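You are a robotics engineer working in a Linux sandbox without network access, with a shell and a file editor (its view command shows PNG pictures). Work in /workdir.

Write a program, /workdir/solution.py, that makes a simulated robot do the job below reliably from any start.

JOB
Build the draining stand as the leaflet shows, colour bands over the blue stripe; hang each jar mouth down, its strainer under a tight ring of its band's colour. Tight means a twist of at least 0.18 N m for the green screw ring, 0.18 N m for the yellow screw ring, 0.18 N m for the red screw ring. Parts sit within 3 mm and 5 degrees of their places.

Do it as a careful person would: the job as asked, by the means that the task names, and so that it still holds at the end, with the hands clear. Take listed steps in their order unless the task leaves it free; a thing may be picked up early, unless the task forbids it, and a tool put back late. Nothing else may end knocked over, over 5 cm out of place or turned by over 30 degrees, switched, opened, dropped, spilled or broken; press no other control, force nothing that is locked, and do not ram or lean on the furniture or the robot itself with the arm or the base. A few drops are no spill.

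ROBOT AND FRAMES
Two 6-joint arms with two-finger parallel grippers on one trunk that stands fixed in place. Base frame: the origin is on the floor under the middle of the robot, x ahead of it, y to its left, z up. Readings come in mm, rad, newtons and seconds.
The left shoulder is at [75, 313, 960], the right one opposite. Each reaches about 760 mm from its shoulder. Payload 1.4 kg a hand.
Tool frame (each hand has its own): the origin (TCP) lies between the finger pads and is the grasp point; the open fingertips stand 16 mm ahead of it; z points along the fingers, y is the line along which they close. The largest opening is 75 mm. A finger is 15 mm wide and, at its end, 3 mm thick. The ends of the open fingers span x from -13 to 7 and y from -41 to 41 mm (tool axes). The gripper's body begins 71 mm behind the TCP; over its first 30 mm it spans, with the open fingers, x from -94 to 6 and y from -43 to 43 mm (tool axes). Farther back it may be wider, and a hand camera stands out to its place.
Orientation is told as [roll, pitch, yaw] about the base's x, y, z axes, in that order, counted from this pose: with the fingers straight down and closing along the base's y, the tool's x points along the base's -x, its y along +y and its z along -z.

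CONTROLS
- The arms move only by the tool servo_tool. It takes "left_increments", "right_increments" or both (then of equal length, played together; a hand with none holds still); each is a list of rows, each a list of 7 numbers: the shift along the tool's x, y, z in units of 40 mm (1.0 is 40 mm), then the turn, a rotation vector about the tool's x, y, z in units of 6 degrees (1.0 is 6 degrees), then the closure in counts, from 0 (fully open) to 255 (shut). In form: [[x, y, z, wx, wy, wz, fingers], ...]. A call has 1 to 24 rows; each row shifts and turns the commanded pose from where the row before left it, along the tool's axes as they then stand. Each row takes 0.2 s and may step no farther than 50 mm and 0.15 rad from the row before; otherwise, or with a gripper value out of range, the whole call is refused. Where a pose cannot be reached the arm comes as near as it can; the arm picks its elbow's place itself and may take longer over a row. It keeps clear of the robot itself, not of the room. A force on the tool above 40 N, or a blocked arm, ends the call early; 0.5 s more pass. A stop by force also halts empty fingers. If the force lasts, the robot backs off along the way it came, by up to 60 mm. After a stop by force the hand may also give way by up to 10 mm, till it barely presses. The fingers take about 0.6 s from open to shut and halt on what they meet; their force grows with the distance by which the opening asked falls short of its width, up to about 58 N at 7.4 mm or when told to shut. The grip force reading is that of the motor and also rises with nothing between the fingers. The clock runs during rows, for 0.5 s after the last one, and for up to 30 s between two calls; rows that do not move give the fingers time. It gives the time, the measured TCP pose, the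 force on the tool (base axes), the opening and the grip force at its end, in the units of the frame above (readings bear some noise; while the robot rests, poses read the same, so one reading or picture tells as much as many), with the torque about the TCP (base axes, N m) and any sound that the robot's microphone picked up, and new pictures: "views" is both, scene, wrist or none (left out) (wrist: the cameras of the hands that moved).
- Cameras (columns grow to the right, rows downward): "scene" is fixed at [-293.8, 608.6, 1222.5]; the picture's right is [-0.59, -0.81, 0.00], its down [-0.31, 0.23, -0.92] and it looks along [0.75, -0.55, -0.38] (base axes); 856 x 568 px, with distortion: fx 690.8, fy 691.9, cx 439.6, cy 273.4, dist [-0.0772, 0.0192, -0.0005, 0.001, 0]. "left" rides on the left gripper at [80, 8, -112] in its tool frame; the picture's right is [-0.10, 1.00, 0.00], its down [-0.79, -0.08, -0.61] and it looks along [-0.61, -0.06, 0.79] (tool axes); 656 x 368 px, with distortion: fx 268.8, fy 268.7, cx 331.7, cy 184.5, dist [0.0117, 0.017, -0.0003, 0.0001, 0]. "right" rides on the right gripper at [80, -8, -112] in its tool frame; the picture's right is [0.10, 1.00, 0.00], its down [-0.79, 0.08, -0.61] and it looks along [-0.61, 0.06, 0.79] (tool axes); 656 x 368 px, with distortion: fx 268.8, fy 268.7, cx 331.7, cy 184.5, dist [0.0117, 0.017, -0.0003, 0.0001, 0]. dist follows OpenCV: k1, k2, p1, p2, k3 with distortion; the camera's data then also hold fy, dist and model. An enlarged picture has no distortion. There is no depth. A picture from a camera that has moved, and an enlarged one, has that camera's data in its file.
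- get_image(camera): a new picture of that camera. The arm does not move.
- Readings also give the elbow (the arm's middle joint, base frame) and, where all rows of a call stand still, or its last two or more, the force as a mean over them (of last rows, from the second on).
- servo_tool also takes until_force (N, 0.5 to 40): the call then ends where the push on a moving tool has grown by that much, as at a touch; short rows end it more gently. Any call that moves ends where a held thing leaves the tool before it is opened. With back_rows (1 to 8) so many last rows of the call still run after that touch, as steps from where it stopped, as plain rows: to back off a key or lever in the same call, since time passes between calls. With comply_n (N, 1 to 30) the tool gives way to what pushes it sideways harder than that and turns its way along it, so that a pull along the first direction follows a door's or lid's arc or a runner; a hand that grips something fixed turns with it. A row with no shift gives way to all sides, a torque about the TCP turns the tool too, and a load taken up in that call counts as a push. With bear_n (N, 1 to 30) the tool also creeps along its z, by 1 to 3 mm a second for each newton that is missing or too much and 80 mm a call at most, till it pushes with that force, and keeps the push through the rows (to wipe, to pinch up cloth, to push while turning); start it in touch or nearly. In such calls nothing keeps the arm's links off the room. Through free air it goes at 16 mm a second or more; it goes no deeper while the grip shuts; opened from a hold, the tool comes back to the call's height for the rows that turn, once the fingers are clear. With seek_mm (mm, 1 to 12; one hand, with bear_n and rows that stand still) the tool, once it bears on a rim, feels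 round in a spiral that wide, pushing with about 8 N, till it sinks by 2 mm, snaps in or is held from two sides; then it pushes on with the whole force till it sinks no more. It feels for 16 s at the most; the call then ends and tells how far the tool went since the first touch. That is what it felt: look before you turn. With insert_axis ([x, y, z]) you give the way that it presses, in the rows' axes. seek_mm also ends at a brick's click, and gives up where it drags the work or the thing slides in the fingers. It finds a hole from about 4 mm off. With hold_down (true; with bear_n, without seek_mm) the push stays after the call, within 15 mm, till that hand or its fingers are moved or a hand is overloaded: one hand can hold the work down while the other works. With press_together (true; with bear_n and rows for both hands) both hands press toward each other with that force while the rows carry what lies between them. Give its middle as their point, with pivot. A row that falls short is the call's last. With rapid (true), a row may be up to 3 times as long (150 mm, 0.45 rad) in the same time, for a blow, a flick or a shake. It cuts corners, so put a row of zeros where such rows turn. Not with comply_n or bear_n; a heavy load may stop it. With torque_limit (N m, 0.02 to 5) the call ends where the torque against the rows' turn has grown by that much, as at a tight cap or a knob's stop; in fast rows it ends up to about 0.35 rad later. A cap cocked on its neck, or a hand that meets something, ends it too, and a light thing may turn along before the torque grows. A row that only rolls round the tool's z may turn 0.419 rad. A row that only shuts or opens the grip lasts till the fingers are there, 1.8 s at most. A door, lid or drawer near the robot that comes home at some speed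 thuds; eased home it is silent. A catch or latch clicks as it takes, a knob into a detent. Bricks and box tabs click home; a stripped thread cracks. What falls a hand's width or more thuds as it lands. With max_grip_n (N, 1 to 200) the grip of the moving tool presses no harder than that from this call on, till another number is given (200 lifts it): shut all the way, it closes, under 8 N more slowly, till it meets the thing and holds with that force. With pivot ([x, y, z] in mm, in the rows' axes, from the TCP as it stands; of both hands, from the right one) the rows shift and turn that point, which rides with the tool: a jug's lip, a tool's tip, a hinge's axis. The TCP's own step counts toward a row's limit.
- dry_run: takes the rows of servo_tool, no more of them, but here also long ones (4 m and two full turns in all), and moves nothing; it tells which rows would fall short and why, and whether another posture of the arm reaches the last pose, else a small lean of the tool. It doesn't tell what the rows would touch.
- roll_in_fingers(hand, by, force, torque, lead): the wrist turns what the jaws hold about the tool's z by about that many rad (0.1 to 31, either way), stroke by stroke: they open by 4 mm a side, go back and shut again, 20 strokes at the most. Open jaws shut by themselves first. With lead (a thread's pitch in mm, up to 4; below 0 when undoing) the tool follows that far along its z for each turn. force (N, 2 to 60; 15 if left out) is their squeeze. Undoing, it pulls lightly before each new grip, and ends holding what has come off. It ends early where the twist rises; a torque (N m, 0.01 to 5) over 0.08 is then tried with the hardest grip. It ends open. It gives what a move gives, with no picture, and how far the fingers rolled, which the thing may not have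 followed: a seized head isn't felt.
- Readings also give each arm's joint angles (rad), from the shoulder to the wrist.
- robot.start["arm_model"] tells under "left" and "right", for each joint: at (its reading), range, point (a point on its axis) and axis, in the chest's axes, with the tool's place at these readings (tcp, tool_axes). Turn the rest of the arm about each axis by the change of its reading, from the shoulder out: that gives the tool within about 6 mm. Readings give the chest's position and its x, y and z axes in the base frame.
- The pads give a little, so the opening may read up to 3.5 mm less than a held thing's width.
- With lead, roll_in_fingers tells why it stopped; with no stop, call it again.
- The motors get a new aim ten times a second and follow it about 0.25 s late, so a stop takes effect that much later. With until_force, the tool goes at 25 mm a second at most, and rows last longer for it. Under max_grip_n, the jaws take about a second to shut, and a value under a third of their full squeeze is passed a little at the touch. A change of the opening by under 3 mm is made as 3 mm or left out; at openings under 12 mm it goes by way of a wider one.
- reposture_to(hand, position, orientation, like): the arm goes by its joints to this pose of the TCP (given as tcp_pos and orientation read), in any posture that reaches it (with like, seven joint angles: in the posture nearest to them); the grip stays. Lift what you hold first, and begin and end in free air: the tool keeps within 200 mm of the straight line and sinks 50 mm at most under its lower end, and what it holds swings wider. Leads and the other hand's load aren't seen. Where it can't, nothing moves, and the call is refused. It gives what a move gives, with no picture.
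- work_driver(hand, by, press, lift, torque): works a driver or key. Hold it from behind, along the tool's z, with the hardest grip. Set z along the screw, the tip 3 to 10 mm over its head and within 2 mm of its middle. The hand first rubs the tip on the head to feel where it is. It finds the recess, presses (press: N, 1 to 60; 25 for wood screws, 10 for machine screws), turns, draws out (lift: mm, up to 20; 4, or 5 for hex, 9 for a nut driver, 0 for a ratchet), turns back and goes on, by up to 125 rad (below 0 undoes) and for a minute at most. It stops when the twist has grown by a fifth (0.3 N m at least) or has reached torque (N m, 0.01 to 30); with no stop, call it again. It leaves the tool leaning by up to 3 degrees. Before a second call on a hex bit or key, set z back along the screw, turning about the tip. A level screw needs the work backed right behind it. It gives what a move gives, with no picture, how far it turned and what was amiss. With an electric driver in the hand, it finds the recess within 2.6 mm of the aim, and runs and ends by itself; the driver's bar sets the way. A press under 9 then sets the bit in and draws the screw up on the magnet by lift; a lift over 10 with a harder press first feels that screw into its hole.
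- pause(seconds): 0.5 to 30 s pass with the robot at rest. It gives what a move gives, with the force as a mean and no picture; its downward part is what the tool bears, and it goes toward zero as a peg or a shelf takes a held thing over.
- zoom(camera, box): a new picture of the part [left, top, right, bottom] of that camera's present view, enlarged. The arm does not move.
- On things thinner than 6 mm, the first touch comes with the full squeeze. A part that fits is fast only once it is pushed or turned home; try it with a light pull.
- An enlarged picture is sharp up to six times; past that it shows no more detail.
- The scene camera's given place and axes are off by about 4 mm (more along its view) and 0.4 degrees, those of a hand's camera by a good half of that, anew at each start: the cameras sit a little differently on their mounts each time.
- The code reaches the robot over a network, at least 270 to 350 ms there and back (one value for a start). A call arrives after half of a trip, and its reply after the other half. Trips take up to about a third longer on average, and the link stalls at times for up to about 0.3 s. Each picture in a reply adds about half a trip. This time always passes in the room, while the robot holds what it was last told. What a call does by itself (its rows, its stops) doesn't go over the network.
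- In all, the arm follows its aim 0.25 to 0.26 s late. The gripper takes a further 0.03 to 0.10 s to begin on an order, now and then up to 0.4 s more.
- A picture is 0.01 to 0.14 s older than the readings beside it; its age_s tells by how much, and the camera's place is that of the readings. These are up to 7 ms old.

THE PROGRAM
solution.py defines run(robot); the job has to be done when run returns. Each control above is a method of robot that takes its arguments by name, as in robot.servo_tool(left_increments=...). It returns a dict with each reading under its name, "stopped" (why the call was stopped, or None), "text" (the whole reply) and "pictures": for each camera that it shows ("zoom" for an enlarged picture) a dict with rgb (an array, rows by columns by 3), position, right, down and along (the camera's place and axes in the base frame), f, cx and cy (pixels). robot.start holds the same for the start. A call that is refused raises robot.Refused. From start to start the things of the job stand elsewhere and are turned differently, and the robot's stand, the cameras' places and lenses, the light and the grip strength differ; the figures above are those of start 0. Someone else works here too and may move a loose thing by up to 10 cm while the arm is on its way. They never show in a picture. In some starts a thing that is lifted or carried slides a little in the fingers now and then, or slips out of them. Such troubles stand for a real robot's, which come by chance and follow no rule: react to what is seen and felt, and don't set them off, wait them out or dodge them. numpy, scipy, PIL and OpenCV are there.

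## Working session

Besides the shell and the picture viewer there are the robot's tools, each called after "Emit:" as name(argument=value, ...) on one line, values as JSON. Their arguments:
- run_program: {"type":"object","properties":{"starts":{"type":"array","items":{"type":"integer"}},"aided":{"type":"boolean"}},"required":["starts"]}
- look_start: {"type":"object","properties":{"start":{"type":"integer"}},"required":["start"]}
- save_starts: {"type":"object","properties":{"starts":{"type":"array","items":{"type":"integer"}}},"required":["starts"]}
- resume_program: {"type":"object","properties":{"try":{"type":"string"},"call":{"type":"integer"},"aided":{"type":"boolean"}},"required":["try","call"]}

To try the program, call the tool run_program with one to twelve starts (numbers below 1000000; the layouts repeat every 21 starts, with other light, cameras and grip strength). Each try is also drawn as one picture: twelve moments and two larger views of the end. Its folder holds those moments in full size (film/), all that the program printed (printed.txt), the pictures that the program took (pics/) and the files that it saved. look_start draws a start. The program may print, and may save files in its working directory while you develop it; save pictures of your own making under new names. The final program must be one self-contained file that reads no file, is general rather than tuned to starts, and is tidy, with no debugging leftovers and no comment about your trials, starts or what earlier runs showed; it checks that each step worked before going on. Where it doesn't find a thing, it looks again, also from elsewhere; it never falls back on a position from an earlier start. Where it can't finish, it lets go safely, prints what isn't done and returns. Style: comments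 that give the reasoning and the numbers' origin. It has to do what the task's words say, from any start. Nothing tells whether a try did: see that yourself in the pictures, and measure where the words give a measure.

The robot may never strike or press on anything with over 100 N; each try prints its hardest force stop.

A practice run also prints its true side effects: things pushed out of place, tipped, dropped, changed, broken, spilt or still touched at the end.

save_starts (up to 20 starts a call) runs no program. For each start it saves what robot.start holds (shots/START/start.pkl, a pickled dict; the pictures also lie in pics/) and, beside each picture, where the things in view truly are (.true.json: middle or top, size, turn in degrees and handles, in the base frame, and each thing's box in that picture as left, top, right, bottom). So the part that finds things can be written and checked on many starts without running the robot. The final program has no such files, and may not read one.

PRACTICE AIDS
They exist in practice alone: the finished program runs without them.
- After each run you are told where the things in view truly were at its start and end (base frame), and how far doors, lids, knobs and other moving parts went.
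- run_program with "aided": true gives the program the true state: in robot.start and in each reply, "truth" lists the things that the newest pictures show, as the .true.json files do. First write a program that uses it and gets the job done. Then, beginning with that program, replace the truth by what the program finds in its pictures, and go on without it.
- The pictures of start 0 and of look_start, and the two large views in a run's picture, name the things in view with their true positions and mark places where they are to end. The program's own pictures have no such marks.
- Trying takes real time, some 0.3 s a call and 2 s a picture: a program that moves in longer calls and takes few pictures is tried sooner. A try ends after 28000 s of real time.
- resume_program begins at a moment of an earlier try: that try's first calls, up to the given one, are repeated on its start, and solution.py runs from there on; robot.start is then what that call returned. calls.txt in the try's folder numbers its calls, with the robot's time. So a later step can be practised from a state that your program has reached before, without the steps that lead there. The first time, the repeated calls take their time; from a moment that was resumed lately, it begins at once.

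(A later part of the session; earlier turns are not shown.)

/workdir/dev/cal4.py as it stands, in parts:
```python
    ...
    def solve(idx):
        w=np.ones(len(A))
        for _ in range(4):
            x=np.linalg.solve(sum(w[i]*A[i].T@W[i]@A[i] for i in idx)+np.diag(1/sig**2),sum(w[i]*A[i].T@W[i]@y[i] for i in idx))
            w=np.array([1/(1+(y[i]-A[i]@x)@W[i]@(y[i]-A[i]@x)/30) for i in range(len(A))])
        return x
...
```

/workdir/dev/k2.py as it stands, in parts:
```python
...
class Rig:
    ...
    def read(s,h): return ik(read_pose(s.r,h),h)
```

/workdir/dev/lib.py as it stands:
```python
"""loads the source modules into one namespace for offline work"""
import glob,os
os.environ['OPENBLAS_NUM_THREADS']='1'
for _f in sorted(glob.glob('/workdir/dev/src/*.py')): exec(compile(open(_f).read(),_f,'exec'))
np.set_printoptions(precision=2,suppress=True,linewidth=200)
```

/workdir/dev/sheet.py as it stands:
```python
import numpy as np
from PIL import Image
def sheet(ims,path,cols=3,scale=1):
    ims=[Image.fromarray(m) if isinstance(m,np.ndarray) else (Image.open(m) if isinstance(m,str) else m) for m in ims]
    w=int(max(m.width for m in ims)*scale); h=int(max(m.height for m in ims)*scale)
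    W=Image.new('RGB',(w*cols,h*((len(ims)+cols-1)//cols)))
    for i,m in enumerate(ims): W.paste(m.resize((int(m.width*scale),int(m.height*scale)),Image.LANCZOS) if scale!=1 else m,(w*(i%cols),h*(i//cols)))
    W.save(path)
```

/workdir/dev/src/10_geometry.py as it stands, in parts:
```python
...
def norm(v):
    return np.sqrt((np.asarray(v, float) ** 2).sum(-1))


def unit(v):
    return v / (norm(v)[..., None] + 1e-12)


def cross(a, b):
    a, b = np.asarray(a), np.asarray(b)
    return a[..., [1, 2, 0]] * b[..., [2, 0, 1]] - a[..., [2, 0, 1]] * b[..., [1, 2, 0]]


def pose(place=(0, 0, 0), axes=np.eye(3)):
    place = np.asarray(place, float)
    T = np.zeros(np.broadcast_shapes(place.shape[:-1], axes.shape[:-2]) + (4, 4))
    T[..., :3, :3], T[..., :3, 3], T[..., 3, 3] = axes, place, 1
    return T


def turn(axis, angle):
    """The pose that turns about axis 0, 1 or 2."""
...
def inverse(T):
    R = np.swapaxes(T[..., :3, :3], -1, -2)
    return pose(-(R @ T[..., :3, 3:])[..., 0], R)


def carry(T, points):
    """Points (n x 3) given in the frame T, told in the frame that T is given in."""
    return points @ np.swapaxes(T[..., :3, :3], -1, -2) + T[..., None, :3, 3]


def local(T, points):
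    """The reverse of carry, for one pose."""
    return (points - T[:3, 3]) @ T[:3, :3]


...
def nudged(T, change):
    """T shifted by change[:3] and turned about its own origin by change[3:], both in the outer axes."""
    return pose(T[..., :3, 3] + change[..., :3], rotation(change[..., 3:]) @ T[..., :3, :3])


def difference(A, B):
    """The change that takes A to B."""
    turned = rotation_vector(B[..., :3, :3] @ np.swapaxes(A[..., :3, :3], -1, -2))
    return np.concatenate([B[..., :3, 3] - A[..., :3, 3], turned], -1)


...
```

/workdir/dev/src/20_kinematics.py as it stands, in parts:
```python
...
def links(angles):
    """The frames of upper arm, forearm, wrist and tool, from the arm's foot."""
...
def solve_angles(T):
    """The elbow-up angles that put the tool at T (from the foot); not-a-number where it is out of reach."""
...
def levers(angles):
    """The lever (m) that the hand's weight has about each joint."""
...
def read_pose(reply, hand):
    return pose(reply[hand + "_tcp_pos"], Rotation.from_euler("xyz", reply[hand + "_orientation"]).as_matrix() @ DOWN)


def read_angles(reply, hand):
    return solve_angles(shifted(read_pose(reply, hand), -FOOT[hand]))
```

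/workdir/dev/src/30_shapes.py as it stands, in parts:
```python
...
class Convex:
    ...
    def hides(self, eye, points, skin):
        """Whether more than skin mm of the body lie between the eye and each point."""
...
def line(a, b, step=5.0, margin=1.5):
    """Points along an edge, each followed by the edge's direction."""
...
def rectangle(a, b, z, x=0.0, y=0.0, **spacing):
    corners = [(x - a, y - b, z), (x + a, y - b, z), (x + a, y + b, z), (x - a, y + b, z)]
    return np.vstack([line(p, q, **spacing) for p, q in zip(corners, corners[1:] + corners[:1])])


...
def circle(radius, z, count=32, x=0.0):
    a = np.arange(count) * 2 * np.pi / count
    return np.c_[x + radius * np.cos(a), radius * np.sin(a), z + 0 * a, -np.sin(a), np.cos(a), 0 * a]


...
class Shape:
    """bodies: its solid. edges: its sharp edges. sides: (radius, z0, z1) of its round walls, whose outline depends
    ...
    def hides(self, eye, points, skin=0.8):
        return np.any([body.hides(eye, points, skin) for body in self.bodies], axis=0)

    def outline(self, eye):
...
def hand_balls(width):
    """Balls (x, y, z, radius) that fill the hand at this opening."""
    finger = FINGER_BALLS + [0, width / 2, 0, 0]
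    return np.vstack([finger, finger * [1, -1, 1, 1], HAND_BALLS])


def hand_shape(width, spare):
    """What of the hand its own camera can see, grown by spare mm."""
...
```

View /workdir/view/a.png

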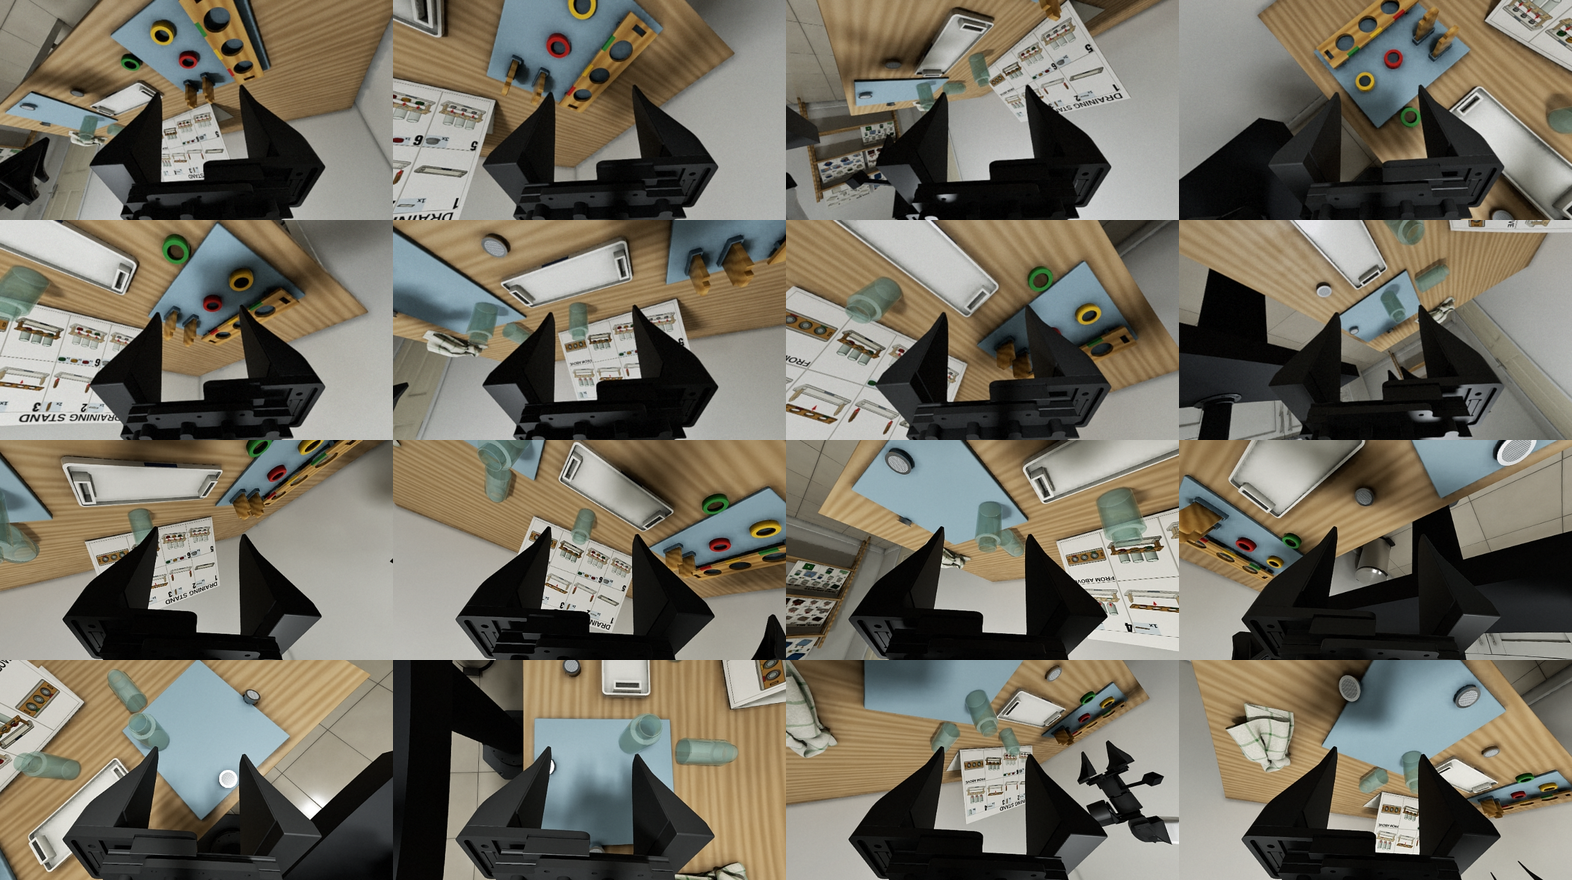

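```bash
cd /workdir/dev/src && cat > 40_arm.py <<'EOF'

# ----------------------------------------------------------------------------------------------------------------
# Where the hands truly are. The readings come from the motors, so they miss the joints' zero errors, how the arm
# stands on its foot, how it bends under its own weight and the play in its gears. The pictures tell these.
# ----------------------------------------------------------------------------------------------------------------

ZEROS, STAND, MOUNT, BEND = slice(0, 6), slice(6, 12), slice(12, 18), slice(18, 24)
# What to expect of them, and within how much: the hand is 2 to 6 degrees and some mm off, the camera's mount 2 mm
# and 0.2 degrees. The bend is in rad for each metre of the hand's lever; light wrists give most.
USUAL_ERRORS = np.r_[np.zeros(18), np.array([0, 1.6, -0.6, 4.7, 8.5, 0]) * DEG]
ERROR_SPREAD = np.r_[np.array([0.7, 1, 1, 3, 2.5, 4]) * DEG, 10, 6, 8, np.array([0.4, 1.2, 0.3]) * DEG,
                     2.2, 2.2, 2.2, [0.25 * DEG] * 3, np.array([0.01, 0.6, 0.7, 1, 2.5, 0.01]) * DEG]
PLAY = np.array([0.1, 0.02, 0.02, 0.0, 0.05, 0.05]) * DEG  # how far each link trails its motor
WOBBLE_SPREAD = np.r_[[0.6] * 3, [0.12 * DEG] * 3]  # what all of this leaves unexplained in any one posture


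class Arm:
    """What is known of one arm: its errors, what it was last told and what it last read."""

    def __init__(self, hand, start):
        self.hand, self.errors = hand, USUAL_ERRORS.copy()
        self.angles = read_angles(start, hand)
        self.aim = self.angles.copy()
        self.closure, self.width = 0.0, start[hand + "_grip_width"]
        self.lens = camera_on_tool(start["pictures"][hand], start, hand)
        self.white = np.zeros(3)
        self.wobble = np.zeros(6)
        self.force, self.torque = np.zeros(3), np.zeros(3)

    def frames(self, angles, errors=None):
        """Where the links truly are at these readings."""
        e = self.errors if errors is None else errors
        foot = nudged(pose(FOOT[self.hand]), e[..., STAND])
        return [foot @ F for F in links(angles + e[..., ZEROS] + e[..., BEND] * levers(angles))]

    def tool_at(self, angles):
        return self.frames(angles)[3]

    def angles_for(self, T):
        """The readings at which the tool truly is at T."""
        foot = nudged(pose(FOOT[self.hand]), self.errors[STAND])
        angles = solve_angles(inverse(foot) @ T) - self.errors[ZEROS]
        return angles - self.errors[BEND] * levers(angles)

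    def link_angles(self):
        """The readings, less the play: a link trails its motor on the side away from where the motor pulls."""
        return self.angles - PLAY * np.tanh((self.aim - self.angles) / 0.002)

    def tool(self):
        return nudged(self.tool_at(self.link_angles()), self.wobble)

    def camera_on_tool(self):
        return self.lens @ nudged(np.eye(4), self.errors[MOUNT])

    def balls(self, angles, width):
        """Centres and radii of balls that fill arm and hand."""
        sets = LINK_BALLS + (hand_balls(width),)
        centres = [carry(F, balls[:, :3]) for F, balls in zip(self.frames(angles), sets)]
        return np.concatenate(centres, -2), np.concatenate([balls[:, 3] for balls in sets])


class Stance:
    """An arm at the moment of a picture, with the wobble that it had just then."""

    def __init__(self, arm):
        self.arm, self.angles, self.width = arm, arm.link_angles(), arm.width
        self.wobble = np.zeros(6)
        self.balls = arm.balls(self.angles, self.width)
        self.own_hand = hand_shape(self.width, 3.0)
        self.update()

    def update(self):
        """Works out the tool's pose, and how it changes with the arm's errors and the wobble."""
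        step = 1e-5
        errors = self.arm.errors + np.vstack([np.zeros(len(ERROR_SPREAD)), step * np.eye(len(ERROR_SPREAD))])
        tools = nudged(self.arm.frames(self.angles, errors)[3], self.wobble)
        cameras = tools @ self.arm.lens @ nudged(np.eye(4), errors[:, MOUNT])
        self.tool, self.camera = tools[0], cameras[0]
        self.tool_slope = np.c_[difference(tools[0], tools[1:]).T / step, np.eye(6)]
        self.camera_slope = np.c_[difference(cameras[0], cameras[1:]).T / step,
                                  moved_to(self.camera[:3, 3] - self.tool[:3, 3])]


def moved_to(lever):
    """Turns a small change of pose at one point of a body into that at the point lever away from it."""
    M = np.eye(6)
    M[:3, 3:] = cross(np.eye(3), lever).T
    return M


def camera_on_tool(picture, reply, hand):
    axes = Rotation.from_matrix(np.array([picture["right"], picture["down"], picture["along"]]).T).as_matrix()
    return inverse(read_pose(reply, hand)) @ pose(picture["position"], axes)

EOF
cat > 50_pictures.py <<'EOF'

# ----------------------------------------------------------------------------------------------------------------
# Pictures.
# ----------------------------------------------------------------------------------------------------------------


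def ramp(value, zero, one):
    return np.clip((value - zero) / (one - zero), 0, 1)


def tints(rgb):
    """Brightness, warmth (red over blue) and greenness, as logarithms, so that shade changes only the first."""
    r, g, b = np.moveaxis(np.log(rgb.astype(np.float32) + 4), -1, 0)
    return np.stack([np.maximum(np.maximum(r, g), b), r - b, g - (r + b) / 2], -1)


def white_of(pictures):
    """A camera's tints for white, from the brightest nearly colourless pixels: dish, leaflet and walls."""
    t = np.vstack([tints(cv2.resize(p["rgb"], None, fx=0.25, fy=0.25, interpolation=cv2.INTER_AREA)).reshape(-1, 3)
                   for p in pictures])
    t = t[(np.abs(t[:, 1] - 0.07) < 0.27) & (np.abs(t[:, 2]) < 0.12)]
    return np.median(t[t[:, 0] > np.percentile(t[:, 0], 85)], 0)


# How well a pixel fits each colour, from its brightness, warmth and greenness against white.
COLOURS = {
    "lit": lambda v, w, g: ramp(v, -1.5, -1.2),
    "blue": lambda v, w, g: ramp(w, -0.15, -0.27) * ramp(g, 0.13, 0.09) * ramp(v, -1.7, -1.3),
}


class View:
    """One picture, with both arms as they stood when it was taken."""

    def __init__(self, picture, reply, hand, stances):
        self.stances, self.stance = stances, stances[hand]
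        self.image = cv2.GaussianBlur(picture["rgb"], (0, 0), 0.7)
        self.size = np.array(self.image.shape[1::-1])
        self.focal = np.array([picture["f"], picture.get("fy", picture["f"])])
        self.centre = np.array([picture["cx"], picture["cy"]])
        self.lens = picture.get("dist", np.zeros(5))
        self.aside = inverse(self.stance.arm.lens) @ camera_on_tool(picture, reply, hand)
        self.maps = {}

    @property
    def camera(self):
        return self.stance.camera @ self.aside

    def project(self, points):
        p = local(self.camera, points)
        x, y = np.moveaxis(p[..., :2] / np.maximum(p[..., 2:], 1), -1, 0)
        k1, k2, p1, p2 = self.lens[:4]
        r2 = np.minimum(x * x + y * y, 4)
        k = 1 + k1 * r2 + k2 * r2 * r2
        return np.stack([x * k + 2 * p1 * x * y + p2 * (r2 + 2 * x * x),
                         y * k + 2 * p2 * x * y + p1 * (r2 + 2 * y * y)], -1) * self.focal + self.centre

    def within(self, pixels, border=3):
        return ((pixels > border) & (pixels < self.size - 1 - border)).all(-1)

    def colour(self, name):
        if name not in self.maps:
            t = tints(cv2.GaussianBlur(self.image, (0, 0), 0.7)) - self.stance.arm.white.astype(np.float32)
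            self.maps[name] = (255 * COLOURS[name](*np.moveaxis(t, -1, 0))).astype(np.uint8)
        return self.maps[name]

    def sample(self, pixels, colour=None):
        """The picture, or how well it fits a colour (0 to 1), at an array of pixels."""
        source = self.image if colour is None else self.colour(colour)
        values = cv2.remap(source, pixels.astype(np.float32), None, cv2.INTER_LINEAR, borderMode=cv2.BORDER_REPLICATE)
        return values / np.float32(1 if colour is None else 255)

    def hands_hide(self, points):
        eye = self.camera[:3, 3]
        tool = self.stance.tool
        hidden = self.stance.own_hand.hides(local(tool, eye), local(tool, points), 0.1)
        centres, radii = next(s for s in self.stances.values() if s is not self.stance).balls
        length = norm(points - eye)[:, None]
        along = (points - eye) / length @ (centres - eye).T
        aside = norm(centres - eye) ** 2 - along ** 2
        return hidden | ((aside < (radii + 3) ** 2) & (along > 0) & (along < length + 5)).any(1)


class Thing:
    """A thing on the table or in a hand. Its pose is told in the base frame, or in the tool's frame of its holder."""

    def __init__(self, kind, T, colour=None):
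        self.kind, self.shape, self.pose, self.colour = kind, SHAPES[kind], T, colour
        self.holder = None

    def seen_from(self, view):
        return self.pose if self.holder is None else view.stances[self.holder.hand].tool @ self.pose

    def place(self):
        return self.pose if self.holder is None else self.holder.tool() @ self.pose

    def distance(self, points):
        return self.shape.distance(local(self.place(), points))


def hidden_by(things, view, points):
    """Which points lie behind one of the things or behind a hand."""
    eye = view.camera[:3, 3]
    hidden = view.hands_hide(points)
    length = norm(points - eye)
    rays = (points - eye) / length[:, None]
    for thing in things:
        T = thing.seen_from(view)
        along = np.clip(rays @ (T[:3, 3] - eye), 0, length)
        near = ~hidden & (norm(eye + along[:, None] * rays - T[:3, 3]) < thing.shape.radius)
        if near.any():
            hidden[near] = thing.shape.hides(local(T, eye), local(T, points[near]), 1.5)
    return hidden


class Sighting:
    """The edges of one thing that one view should show, and where it does show them."""

    def __init__(self, view, thing, others):
        self.view, self.thing = view, thing
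        T = thing.seen_from(view)
        eye = local(T, view.camera[:3, 3])
        edges = thing.shape.outline(eye)
        edges = edges[view.within(view.project(carry(T, edges[:, :3])))]
        # A point is on the outline where the sight line just beside it misses the thing; that tells its inner side.
        self.side = np.zeros(len(edges))
        if len(edges):
            points = edges[:, :3]
            beside = unit(cross(points - eye, edges[:, 3:])) * 1.2
            hits = [thing.shape.hides(eye, 2 * (points + k * beside) - eye, 0.0) for k in (1, -1)]
            keep = ~hidden_by([other for other in others if other is not thing], view, carry(T, points))
            if not thing.shape.clear:
                keep &= ~thing.shape.hides(eye, points)
            edges, self.side = edges[keep], (1.0 * hits[0] - hits[1])[keep]
        self.edges = edges
        self.weight = np.zeros(len(edges))

    def locate(self):
        """The points in the base frame and in the picture, and the picture's direction across each edge."""
        T = self.thing.seen_from(self.view)
        points, along = carry(T, self.edges[:, :3]), self.edges[:, 3:] @ T[:3, :3].T
        beside = unit(cross(points - self.view.camera[:3, 3], along))
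        pixels, ahead, across = self.view.project(np.stack([points, points + 0.1 * along, points + 0.1 * beside]))
        tangent = unit(ahead - pixels)
        normal = np.c_[-tangent[:, 1], tangent[:, 0]]
        scale = 10 * ((across - pixels) * normal).sum(1)
        return points, pixels, normal * np.sign(scale)[:, None], beside * np.abs(scale)[:, None]

    def search(self, reach, by_colour):
        """Looks up to reach pixels across each edge: for where the thing's colour ends, or else for any sharp step."""
        _, pixels, normal, _ = self.locate()
        step = max(0.5, reach / 12)
        offsets = np.arange(-reach - 2 * step, reach + 2.1 * step, step)
        track = pixels[:, None] + normal[:, None] * offsets[:, None]
        if by_colour:
            fit = self.view.sample(track, self.thing.colour) - 0.5 * self.view.sample(track, "lit")
            gain = np.cumsum(fit * -self.side[:, None], 1)
            gain -= 0.02 * np.abs(offsets) / step
            best = np.clip(gain.argmax(1), 1, len(offsets) - 2)
            rows = np.arange(len(best))
            clear = np.minimum(gain[rows, best] - gain[rows, np.maximum(best - 3, 0)],
                               gain[rows, best] - gain[rows, np.minimum(best + 3, len(offsets) - 1)])
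            found, self.weight = offsets[best] + step / 2, ramp(clear, 0.15, 0.6) * np.abs(self.side)
        else:
            tangent = np.c_[-normal[:, 1], normal[:, 0]][:, None]
            profile = sum(self.view.sample(track + k * tangent) for k in (-1.5, 0, 1.5)) / 3
            slope = norm(profile[:, 2:] - profile[:, :-2]) / (2 * step)
            left, middle, right = slope[:, :-2], slope[:, 1:-1], slope[:, 2:]
            merit = ((middle >= left) & (middle >= right)) * np.sqrt(middle) * np.exp(-(offsets[2:-2] / reach) ** 2)
            at = np.arange(len(merit)), merit.argmax(1)
            bend = np.minimum(left[at] - 2 * middle[at] + right[at], -1e-6)
            found = offsets[2:-2][at[1]] + step * np.clip(0.5 * (left[at] - right[at]) / bend, -0.5, 0.5)
            self.weight = ramp(middle[at], 2.5, 8) * (merit[at] > 0)
        self.targets = pixels + normal * found[:, None]

    def equations(self, tolerance, doubt):
        """Normal equations for a change of the thing's pose against the camera. Points that are off by more than
        the tolerance (pixels) count less and less; doubt is the error that all the points may share."""
        points, pixels, normal, slope = self.locate()
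        miss = ((self.targets - pixels) * normal).sum(1)
        rows = np.c_[slope, cross(points - self.thing.seen_from(self.view)[:3, 3], slope)]
        weight = self.weight / (1 + (miss / tolerance) ** 2) ** 2 / (2 * tolerance) ** 2
        H = rows.T @ (rows * weight[:, None])
        damp = np.linalg.inv(np.eye(6) + H * doubt ** 2)
        return damp @ H, damp @ (rows.T @ (weight * miss))

    def misses(self):
        _, pixels, normal, _ = self.locate()
        return np.where(self.weight > 0.3, np.abs(((self.targets - pixels) * normal).sum(1)), 99)

EOF
cat > 60_estimate.py <<'EOF'

# ----------------------------------------------------------------------------------------------------------------
# One joint estimate of both arms' errors and of all the things' poses, with its covariance.
# ----------------------------------------------------------------------------------------------------------------


def spread(shift, height, tilt, spin):
    """How uncertain a pose is: sideways and in height (mm), in tilt and about the upright (degrees)."""
    return np.array([shift, shift, height, tilt * DEG, tilt * DEG, spin * DEG])


MODEL_DOUBT = spread(0.15, 0.15, 0.1, 0.1)  # a model's edges are no truer than this, however many are seen


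def sightings(views, things, others):
    found = []
    for view, thing in itertools.product(views, things):
        centre = local(view.camera, thing.seen_from(view)[:3, 3])
        edge = np.abs(centre[:2] / max(centre[2], 1) * view.focal + view.centre - view.size / 2) - view.size / 2
        if centre[2] > 0 and edge.max() * centre[2] / view.focal[0] < 2 * thing.shape.radius:
            found.append(Sighting(view, thing, others))
    return [s for s in found if len(s.edges) >= 6]


class Estimate:
    def __init__(self, arms):
        self.arms, self.things = arms, []
        self.covariance = np.diag(np.tile(ERROR_SPREAD, len(arms)) ** 2)

    def block(self, owner):
        size = len(ERROR_SPREAD)
        if isinstance(owner, Arm):
            return HANDS.index(owner.hand) * size + np.arange(size)
        return 2 * size + 6 * self.things.index(owner) + np.arange(6)

    def all(self, kind):
        return [thing for thing in self.things if thing.kind == kind]

    def add(self, thing, uncertainty):
        """Takes a thing in, or starts afresh with one that has been moved."""
        if thing not in self.things:
            self.things.append(thing)
            self.covariance = np.pad(self.covariance, (0, 6))
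        block = self.block(thing)
        self.covariance[block, :] = self.covariance[:, block] = 0
        self.loosen(thing, uncertainty)

    def loosen(self, owner, uncertainty):
        block = self.block(owner)
        self.covariance[block, block] += uncertainty ** 2

    def remove(self, thing):
        block = self.block(thing)
        self.covariance = np.delete(np.delete(self.covariance, block, 0), block, 1)
        self.things.remove(thing)

    def adjust(self, views, things, rounds):
        """Fits the things' edges in the views. Each round is (reach in pixels, whether to go by colour)."""
        stances = list({id(s): s for view in views for s in view.stances.values()}.values())
        kept = len(self.covariance)
        prior = np.zeros((kept + 6 * len(stances),) * 2)
        prior[:kept, :kept] = np.linalg.inv(self.covariance)
        prior[kept:, kept:] = np.diag(np.tile(WOBBLE_SPREAD, len(stances)) ** -2.0)
        offset = np.concatenate([np.zeros(kept)] + [s.wobble for s in stances])
        columns = {id(s): np.r_[self.block(s.arm), kept + 6 * i + np.arange(6)] for i, s in enumerate(stances)}
        H, seen = prior, []
        for stance in stances:
            stance.update()
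        for number, (reach, by_colour) in enumerate(rounds):
            if number % 2 == 0:
                seen = sightings(views, things, self.things)
            for sighting in seen:
                sighting.search(reach, by_colour)
            for tolerance in (reach / 2, reach / 3):
                H, pull = prior.copy(), -prior @ offset
                for sighting in seen:
                    slope = self.slope(sighting, columns, len(prior))
                    used = np.flatnonzero(slope.any(0))
                    H6, pull6 = sighting.equations(tolerance, MODEL_DOUBT)
                    H[np.ix_(used, used)] += slope[:, used].T @ H6 @ slope[:, used]
                    pull[used] += slope[:, used].T @ pull6
                change = np.linalg.solve(H, pull)
                offset += change
                for arm in self.arms.values():
                    arm.errors = arm.errors + change[self.block(arm)]
                for thing in self.things:
                    thing.pose = nudged(thing.pose, change[self.block(thing)])
                for stance in stances:
                    stance.wobble = offset[columns[id(stance)][-6:]]
                    stance.update()
        self.covariance = np.linalg.inv(H)[:kept, :kept]
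        return seen

    def slope(self, sighting, columns, size):
        """How the thing moves against the camera with each unknown."""
        view, thing = sighting.view, sighting.thing
        centre = thing.seen_from(view)[:3, 3]
        slope = np.zeros((6, size))
        slope[:, columns[id(view.stance)]] = -moved_to(centre - view.stance.camera[:3, 3]) @ view.stance.camera_slope
        if thing.holder is None:
            slope[:, self.block(thing)] = np.eye(6)
        else:
            stance = view.stances[thing.holder.hand]
            slope[:, columns[id(stance)]] += moved_to(centre - stance.tool[:3, 3]) @ stance.tool_slope
            slope[:, self.block(thing)] = np.kron(np.eye(2), stance.tool[:3, :3])
        slope[np.abs(slope) < 1e-7] = 0
        return slope

EOF
cd .. && cat > off.py <<'EOF'
"""offline helpers on survey logs"""
from lib import *
import pickle,time,sys,glob
from sheet import sheet
KINDS={'drip dish':'dish','holed bar':'bar','stand leg':'leg','sprouting jar':'jar','mesh strainer':'strainer','draining stand parts board':'board','draining stand leaflet':'leaflet','napkin':'napkin'}
def load(s):
    L=pickle.load(open(sorted(glob.glob(f'/workdir/survey/*_start{s}.pkl'))[-1],'rb')); st=L[0]
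    arms={h:Arm(h,st) for h in HANDS}; views=[]
    for h in HANDS: arms[h].white=white_of([r['pictures'][h] for r in L])
    for r in L:
        for h in HANDS:
            a=arms[h]; a.angles=read_angles(r,h); a.aim=r['cmd'][h] if 'cmd' in r else a.angles
        S={h:Stance(arms[h]) for h in HANDS}
        views+=[View(r['pictures'][h],r,h,S) for h in HANDS]
    truth={}
    for r in L:
        for t in r['truth']: truth[(t['name'],tuple(np.round(np.array(t['centre'])/8)))]=t
    tr=[]
    for t in truth.values():
        k='ring' if 'ring' in t['name'] else KINDS[t['name']]
        if not any(k==x['kind'] and norm(np.array(t['centre'])-x['centre'])<10 for x in tr): tr.append(dict(t,kind=k))
    return arms,views,tr
def overlay(v,things,others=None,scale=1):
    im=cv2.resize(v.image,None,fx=scale,fy=scale,interpolation=cv2.INTER_CUBIC)
    for s in sightings([v],things,things if others is None else others):
        for q,sd in zip(s.locate()[1],s.side): cv2.circle(im,tuple((((q+.5)*scale-.5)*16).astype(int)),14,(255,0,255) if sd else (0,255,255),-1,cv2.LINE_AA,4)
    return im
EOF
mkdir -p ../survey; for s in 0 1 2 3 4 5 6 7 8 9 10 11; do mv ../runs/008_start$s/log.pkl ../survey/008_start$s.pkl; done
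cat > t_board.py <<'EOF'
from off import *
SHAPES['square']=Shape([box(142.5,142.5,0,BOARD)],[rectangle(142.5,142.5,BOARD,step=12,margin=15)])
CELL=5.
GX,GY=np.arange(150,950,CELL),np.arange(-700,800,CELL)
def evidence(views,colour,z):
    P=np.stack(np.broadcast_arrays(GX[:,None],GY[None,:],z),-1); S=0;W=1e-1
    for v in views:
        u=v.project(P); w=v.within(u)*v.sample(u,'lit')*np.minimum(1,(450/norm(P-v.camera[:3,3]))**2)
        S=S+w*v.sample(u,colour); W=W+w
    return (S/W).astype(np.float32)
ims=[]
for s in map(int,sys.argv[1:]):
    arms,views,tr=load(s); t0=time.time(); E=evidence(views,'blue',TABLE+BOARD); est=Estimate(arms); ims.append((np.dstack([E]*3)*255).astype(np.uint8))
    x,y=np.meshgrid(*[np.arange(-44,45)*CELL]*2,indexing='ij'); sc=[]; yaws=np.arange(0,90,3)*DEG
    for a in yaws:
        d=np.maximum(np.abs(x*np.cos(a)+y*np.sin(a)),np.abs(-x*np.sin(a)+y*np.cos(a)))
        sc.append(cv2.filter2D(E-.2,-1,(ramp(d,145,140)*1.).astype(np.float32),borderType=cv2.BORDER_CONSTANT))
    sc=np.array(sc)
    for k in range(2):
        a,i,j=np.unravel_index(sc.argmax(),sc.shape); est.add(Thing('square',pose([GX[i],GY[j],TABLE])@turn(2,yaws[a]),'blue'),spread(30,.05,.01,10)); sc[:,max(0,i-50):i+50,max(0,j-50):j+50]=-1e9
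    seen=est.adjust(views,est.things,[(r,True) for r in(40,30,24,18,14,12)])
    for b in est.things:
        wide=np.zeros(2)
        for g in seen:
            if g.thing is b:
                P,u,n,sl=g.locate(); out=np.clip(-g.side*((g.targets-u)*n).sum(1)/norm(sl),-12,12)*g.weight
                wide+=out@np.abs(g.edges[:,[4,3]])
        b.kind,b.shape='board',SHAPES['board']
        if wide[0]>wide[1]: b.pose=b.pose@turn(2,np.pi/2)
        print(wide,end=' ')
    est.covariance=Estimate(arms).covariance; T=est.things; est.things=[]
    for b in T: est.add(b,spread(30,.05,.01,10))
    seen=est.adjust(views,est.things,[(r,True) for r in(12,8,5,4)]+[(2.5,False),(2,False)])
    m=np.concatenate([g.misses() for g in seen])
    print(s,'t %.1f'%(time.time()-t0),'good %.2f'%(m<1).mean(),arms['left'].white,arms['right'].white)
    for b in est.things: t=min((t for t in tr if t['kind']=='board'),key=lambda t:norm(b.pose[:3,3]-t['centre'])); print('   ',(b.pose[:3,3]-t['centre'])[:2],'%.1f'%((np.arctan2(b.pose[1,0],b.pose[0,0])/DEG-t['yaw']+90)%180-90),end='')
    print('  ',arms['left'].errors[:6]/DEG,arms['right'].errors[:6]/DEG)
sheet(ims,'../view/a.png',4)
EOF
python t_board.py 0 1 2 3 4 5 6 7 8 9 10 11
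```

```text
[ -17.83 -294.69] [-305.9   -43.85] 0 t 1.0 good 0.64 [5.33 0.06 0.01] [5.28 0.08 0.  ]
    [3.5  0.03] -0.9    [  6.9  -44.03] -0.4   [ 0.23  0.28  0.17 -1.41  1.06 -1.17] [ 0.02 -0.21 -0.45 -1.41  1.42  0.28]
[  84.13 -187.98] [-300.65  -90.02] 1 t 0.9 good 0.50 [5.41 0.04 0.02] [5.26 0.07 0.01]
    [ -4.49 -10.26] -0.1    [-6.79  4.18] 0.4   [-0.01  0.44  0.05  1.14  1.65 -4.44] [ 0.16 -0.13 -0.4   3.18  1.75  0.31]
[-235.24  -45.56] [217.25 -66.19] 2 t 0.9 good 0.38 [5.42 0.03 0.02] [5.32 0.03 0.01]
    [-31.88 -55.4 ] -88.5    [-3.36 -6.24] -0.8   [ 0.48 -0.02  0.32  0.82  1.1   3.83] [-0.4   0.21  0.41 -0.45 -1.38  1.64]
[ 112.17 -280.13] [  -2.48 -170.84] 3 t 0.9 good 0.60 [ 5.5   0.21 -0.02] [5.42 0.03 0.01]
    [-2.49 10.66] 0.2    [-1.11  0.98] 0.4   [ 0.51 -0.53  0.3   0.79  1.7   1.21] [-0.51 -1.13  0.86 -0.64 -3.58  1.94]
[-527.56  -68.71] [ 199.21 -198.74] 4 t 0.9 good 0.84 [5.35 0.   0.01] [ 5.4  -0.02  0.02]
    [-0.84  1.02] 0.1    [-3.03  3.16] 0.1   [ 0.01  0.7   0.11  1.02 -0.37  2.46] [ 0.07  0.15 -0.25 -0.18 -0.17 -0.12]
[-74.43 -41.78] [  -9.49 -151.65] 5 t 0.9 good 0.48 [5.47 0.09 0.02] [5.29 0.1  0.02]
    [-13.41  -0.7 ] -89.0    [-1.66  0.13] 1.1   [ 0.24  0.66  0.32  0.78 -0.11  0.88] [-0.   -0.31  0.04  0.46  0.53 -0.5 ]
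[  46. -262.] [-123.91 -187.05] 6 t 0.9 good 0.47 [5.41 0.04 0.  ] [5.31 0.04 0.01]
    [-9.64  2.35] -0.2    [ -15.98 -113.22] -89.7   [ 0.18  0.25 -0.13  2.91  1.61 -2.2 ] [ 0.37 -0.16 -0.03 -1.69 -1.25  0.87]
[ 155.37 -333.12] [-339.03   58.42] 7 t 0.9 good 0.65 [5.29 0.02 0.01] [5.31 0.04 0.02]
    [2.68 4.95] 0.6    [ 0.38 -9.15] -0.2   [ 0.4  -0.58  0.12 -0.71  0.39 -2.65] [-0.63 -0.15 -0.16  0.27 -2.72  1.94]
[  61.43 -199.97] [-10.8  -32.92] 8 t 0.9 good 0.54 [5.48 0.05 0.  ] [5.19 0.12 0.  ]
    [-8.01 -9.54] 0.1    [-15.09  -6.52] 89.3   [ 0.13 -0.01  0.65  2.74  1.    0.53] [ 0.03 -0.68 -0.12  0.02 -0.59 -1.52]
[  38.7  -355.78] [-137.5  -335.31] 9 t 0.9 good 0.69 [ 5.36  0.08 -0.  ] [ 5.35  0.06 -0.01]
    [-3.92  5.82] 0.1    [-2.63 -4.39] -0.1   [ 0.07  0.45 -0.39 -1.04 -0.04 -6.7 ] [-0.49 -0.77  0.51  1.85 -2.07  0.75]
[  27.03 -205.83] [  60.62 -105.31] 10 t 0.9 good 0.59 [5.44 0.05 0.  ] [5.35 0.02 0.  ]
    [ 5.66 10.52] 0.3    [  1.25 -28.09] 0.6   [ 0.52  0.22 -0.19  1.16  0.09  0.21] [-0.38 -0.5   0.01 -2.21 -2.49  5.2 ]
[ -34.27 -338.34] [-109.49  -72.15] 11 t 0.9 good 0.47 [5.41 0.03 0.  ] [5.46 0.03 0.  ]
    [ 2.04 -3.09] -0.6    [-4.68 14.27] -89.9   [ 0.23 -0.3  -0.24 -2.84 -0.19 -0.39] [-0.37 -1.58  0.    0.73  0.08 -4.72]
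```

```bash
cd /workdir/dev && cat > t1.py <<'EOF'
from off import *
from PIL import Image
ims=[Image.open('../view/a.png').resize((1180,472))]
arms,views,tr=load(2)
sheet([np.dstack([v.colour('blue'),v.colour('blue'),v.colour('lit')//2])//2+v.image//2 for v in views[2:14:2]],'../view/b.png',3,.6)
sheet(ims+['../view/b.png'],'../view/c.png',1)
EOF
python t1.py
```

```text
(no output)
```

View /workdir/view/c.png

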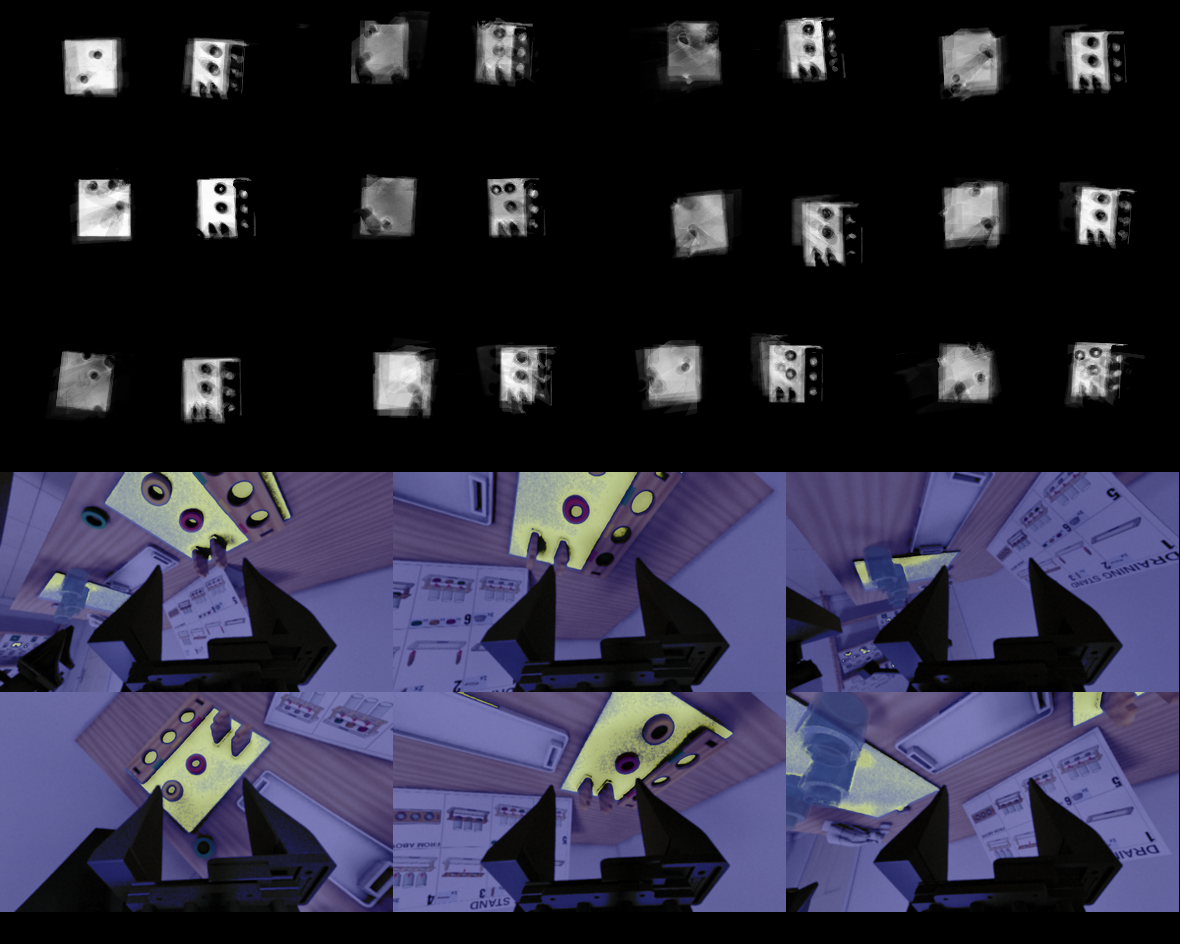

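```bash
cd /workdir/dev && sed -i 's/ramp(w, -0.15, -0.27) \* ramp(g, 0.13, 0.09)/ramp(w, -0.1, -0.2) * ramp(g, 0.13, 0.09)/' src/50_pictures.py && cat >> off.py <<'EOF'
def true_thing(t):
    k=t['kind']; c=np.array(t['centre'],float)
    if k in('dish','board','leaflet','napkin'): c[2]=TABLE
    if k=='leg': c[2]=785.5
    if k=='strainer' and not t['tilt']: c[2]+=.5
    T=pose(c)@turn(2,t.get('yaw',0)*DEG)@turn(0,t.get('tilt',0)*DEG)
    return Thing(k,T,{'board':'blue','dish':'white','bar':'wood','leg':'wood','jar':'jade','strainer':'steel','leaflet':'white','napkin':'white'}.get(k) or t['name'].split()[0])
def truth_cal(s):
    arms,views,tr=load(s); est=Estimate(arms)
    for t in tr:
        if t['kind'] in SHAPES and t['kind']!='napkin' and not t['tilt']: est.add(true_thing(t),spread(.4,.3,.02,.4))
    est.adjust(views,est.all('board'),[(r,True) for r in(40,30,24,18,12,8,5,4)])
    est.covariance[:48,:48]=Estimate(arms).covariance; est.covariance[:48,48:]=0; est.covariance[48:,:48]=0
    seen=est.adjust(views,[t for t in est.things if t.kind not in('jar','strainer')],[(r,False) for r in(5,4,3,2,2,2)])
    return est,views,tr,seen
EOF
cat > t_col.py <<'EOF'
from off import *
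rng=np.random.default_rng(0); D={}; cal={}
for s in range(12):
    est,views,tr,seen=truth_cal(s); m=np.concatenate([g.misses() for g in seen])
    cal[s]=({h:a.errors for h,a in est.arms.items()},[v.stance.wobble for v in views])
    print(s,'good %.2f'%(m<1).mean(),' '.join('%s %.2f'%(k,(np.concatenate([g.misses() for g in seen if g.thing.kind==k])<1).mean()) for k in('board','dish','bar','leg','ring')),'wob',np.std([v.stance.wobble for v in views],0)*[1,1,1,57,57,57])
    for v in views:
        t=tints(cv2.GaussianBlur(v.image,(0,0),.7))-v.stance.arm.white; eye=v.camera[:3,3]
        def put(name,P,others):
            u=v.project(P); ok=v.within(u)&~hidden_by(others,v,P)&(norm(P-eye)<650); u=u[ok].round().astype(int); D.setdefault(name,[]).append(np.c_[t[u[:,1],u[:,0]],np.full(len(u),s)])
        d=est.all('dish')[0].pose
        put('table',carry(d,np.c_[rng.uniform(-140,140,60),rng.uniform(-150,-65,60),np.zeros(60)]),est.things)
        for th in est.things:
            a=rng.uniform(0,6.3,20); n=20
            P={'board':np.c_[rng.uniform(-125,125,(n,2)),np.full(n,10)],'dish':np.c_[rng.uniform(-105,105,n),rng.uniform(-45,45,n),np.full(n,4)],
               'bar':np.c_[rng.uniform(-130,130,n),np.full(n,30),np.full(n,4)],'leg':np.c_[rng.choice([-5,5],n),rng.uniform(-20,20,(n,2))],
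               'ring':np.r_[np.c_[18*np.cos(a),18*np.sin(a),0*a+8],np.c_[23*np.cos(a),23*np.sin(a),0*a]],'strainer':np.c_[rng.uniform(-10,10,(n,2)),np.full(n,6.5)],'jar':np.c_[rng.uniform(-14,14,(n,2)),rng.uniform(-35,25,n)]}[th.kind]
            put(th.colour if th.kind=='ring' else th.kind,carry(th.pose,P),[o for o in est.things if o is not th or th.kind!='jar'])
pickle.dump(cal,open('truecal.pkl','wb'))
D={k:np.vstack(x) for k,x in D.items()}
im=np.full((500,1300,3),255,np.uint8); cols=dict(table=(150,110,60),board=(60,120,255),dish=(170,170,170),bar=(255,140,0),leg=(120,40,120),green=(0,140,0),yellow=(220,200,0),red=(255,0,0),strainer=(0,0,0),jar=(0,220,170))
for k,x in D.items():
    print('%-9s'%k,len(x),' '.join(str(np.percentile(x[:,i],[2,10,50,90,98])) for i in range(3)))
    for p in x[rng.permutation(len(x))[:1500]]:
        cv2.circle(im,(int(170+p[1]*170),int(330-p[2]*300)),1,cols[k],-1); cv2.circle(im,(int(850+p[1]*170),int(60-p[0]*220)),1,cols[k],-1)
for w in np.arange(-.5,2.6,.5):
    for o in(170,850): cv2.line(im,(int(o+w*170),490),(int(o+w*170),500),(0,0,0))
cv2.imwrite('../view/a.png',im[...,::-1])
EOF
time python t_col.py
```

```text
0 good 0.85 board 0.97 dish 0.78 bar 0.91 leg 0.74 ring 0.90 wob [0.15 0.25 0.16 0.04 0.03 0.07]
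1 good 0.79 board 0.85 dish 0.78 bar 0.84 leg 0.70 ring 0.80 wob [0.18 0.35 0.26 0.05 0.04 0.06]
2 good 0.80 board 0.84 dish 0.81 bar 0.79 leg 0.73 ring 0.81 wob [0.23 0.28 0.24 0.04 0.04 0.07]
3 good 0.74 board 0.88 dish 0.67 bar 0.76 leg 0.72 ring 0.74 wob [0.24 0.26 0.25 0.07 0.04 0.05]
4 good 0.81 board 0.92 dish 0.83 bar 0.83 leg 0.70 ring 0.80 wob [0.23 0.19 0.23 0.02 0.04 0.04]
5 good 0.82 board 0.89 dish 0.81 bar 0.85 leg 0.73 ring 0.84 wob [0.32 0.28 0.13 0.02 0.05 0.06]
6 good 0.73 board 0.88 dish 0.68 bar 0.74 leg 0.60 ring 0.77 wob [0.17 0.21 0.2  0.04 0.03 0.07]
7 good 0.81 board 0.90 dish 0.83 bar 0.82 leg 0.72 ring 0.81 wob [0.23 0.28 0.34 0.05 0.04 0.06]
8 good 0.88 board 0.96 dish 0.87 bar 0.89 leg 0.78 ring 0.88 wob [0.22 0.29 0.33 0.06 0.04 0.07]
9 good 0.84 board 0.96 dish 0.79 bar 0.89 leg 0.73 ring 0.87 wob [0.19 0.16 0.18 0.04 0.04 0.05]
10 good 0.78 board 0.88 dish 0.79 bar 0.76 leg 0.72 ring 0.75 wob [0.18 0.26 0.26 0.04 0.03 0.05]
11 good 0.70 board 0.86 dish 0.64 bar 0.76 leg 0.65 ring 0.70 wob [0.2  0.29 0.21 0.05 0.03 0.06]
table     5207 [-1.08 -0.75 -0.23 -0.11 -0.06] [0.26 0.37 0.5  0.63 0.72] [0.03 0.05 0.06 0.08 0.1 ]
dish      2403 [-0.45 -0.24  0.02  0.1   0.15] [-0.03 -0.02 -0.    0.04  0.09] [-0.01 -0.    0.    0.01  0.03]
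bar       1194 [-0.79 -0.55 -0.18 -0.08 -0.02] [0.65 0.76 0.85 0.98 1.11] [0.12 0.15 0.17 0.19 0.22]
leg       1744 [-1.55 -1.24 -0.75 -0.4  -0.23] [0.25 0.46 1.02 1.33 1.54] [0.03 0.05 0.18 0.26 0.31]
jar       4410 [-0.82 -0.69 -0.46 -0.26 -0.13] [-0.26 -0.22 -0.1   0.02  0.1 ] [0.06 0.08 0.12 0.16 0.17]
strainer  3740 [-0.85 -0.46 -0.2  -0.09 -0.02] [-0.1  -0.08 -0.06 -0.03  0.  ] [-0.01 -0.01 -0.01  0.    0.02]
green     2108 [-2.45 -1.87 -0.69 -0.41 -0.33] [-0.31 -0.15 -0.05  0.59  0.83] [0.09 0.38 0.79 0.95 1.16]
yellow    2457 [-1.52 -1.13 -0.26  0.01  0.06] [-0.11  0.62  1.43  1.78  2.15] [0.05 0.17 0.5  0.63 0.76]
red       3073 [-2.02 -1.47 -0.55 -0.22 -0.15] [-0.19  0.41  1.44  1.76  2.03] [-0.99 -0.83 -0.65 -0.29 -0.02]
board     2659 [-1.89 -1.05 -0.23 -0.06 -0.01] [-0.35 -0.31 -0.25 -0.2   0.57] [0.01 0.02 0.04 0.06 0.11]
real	0m27.152s
user	0m26.958s
sys	0m0.167s
```

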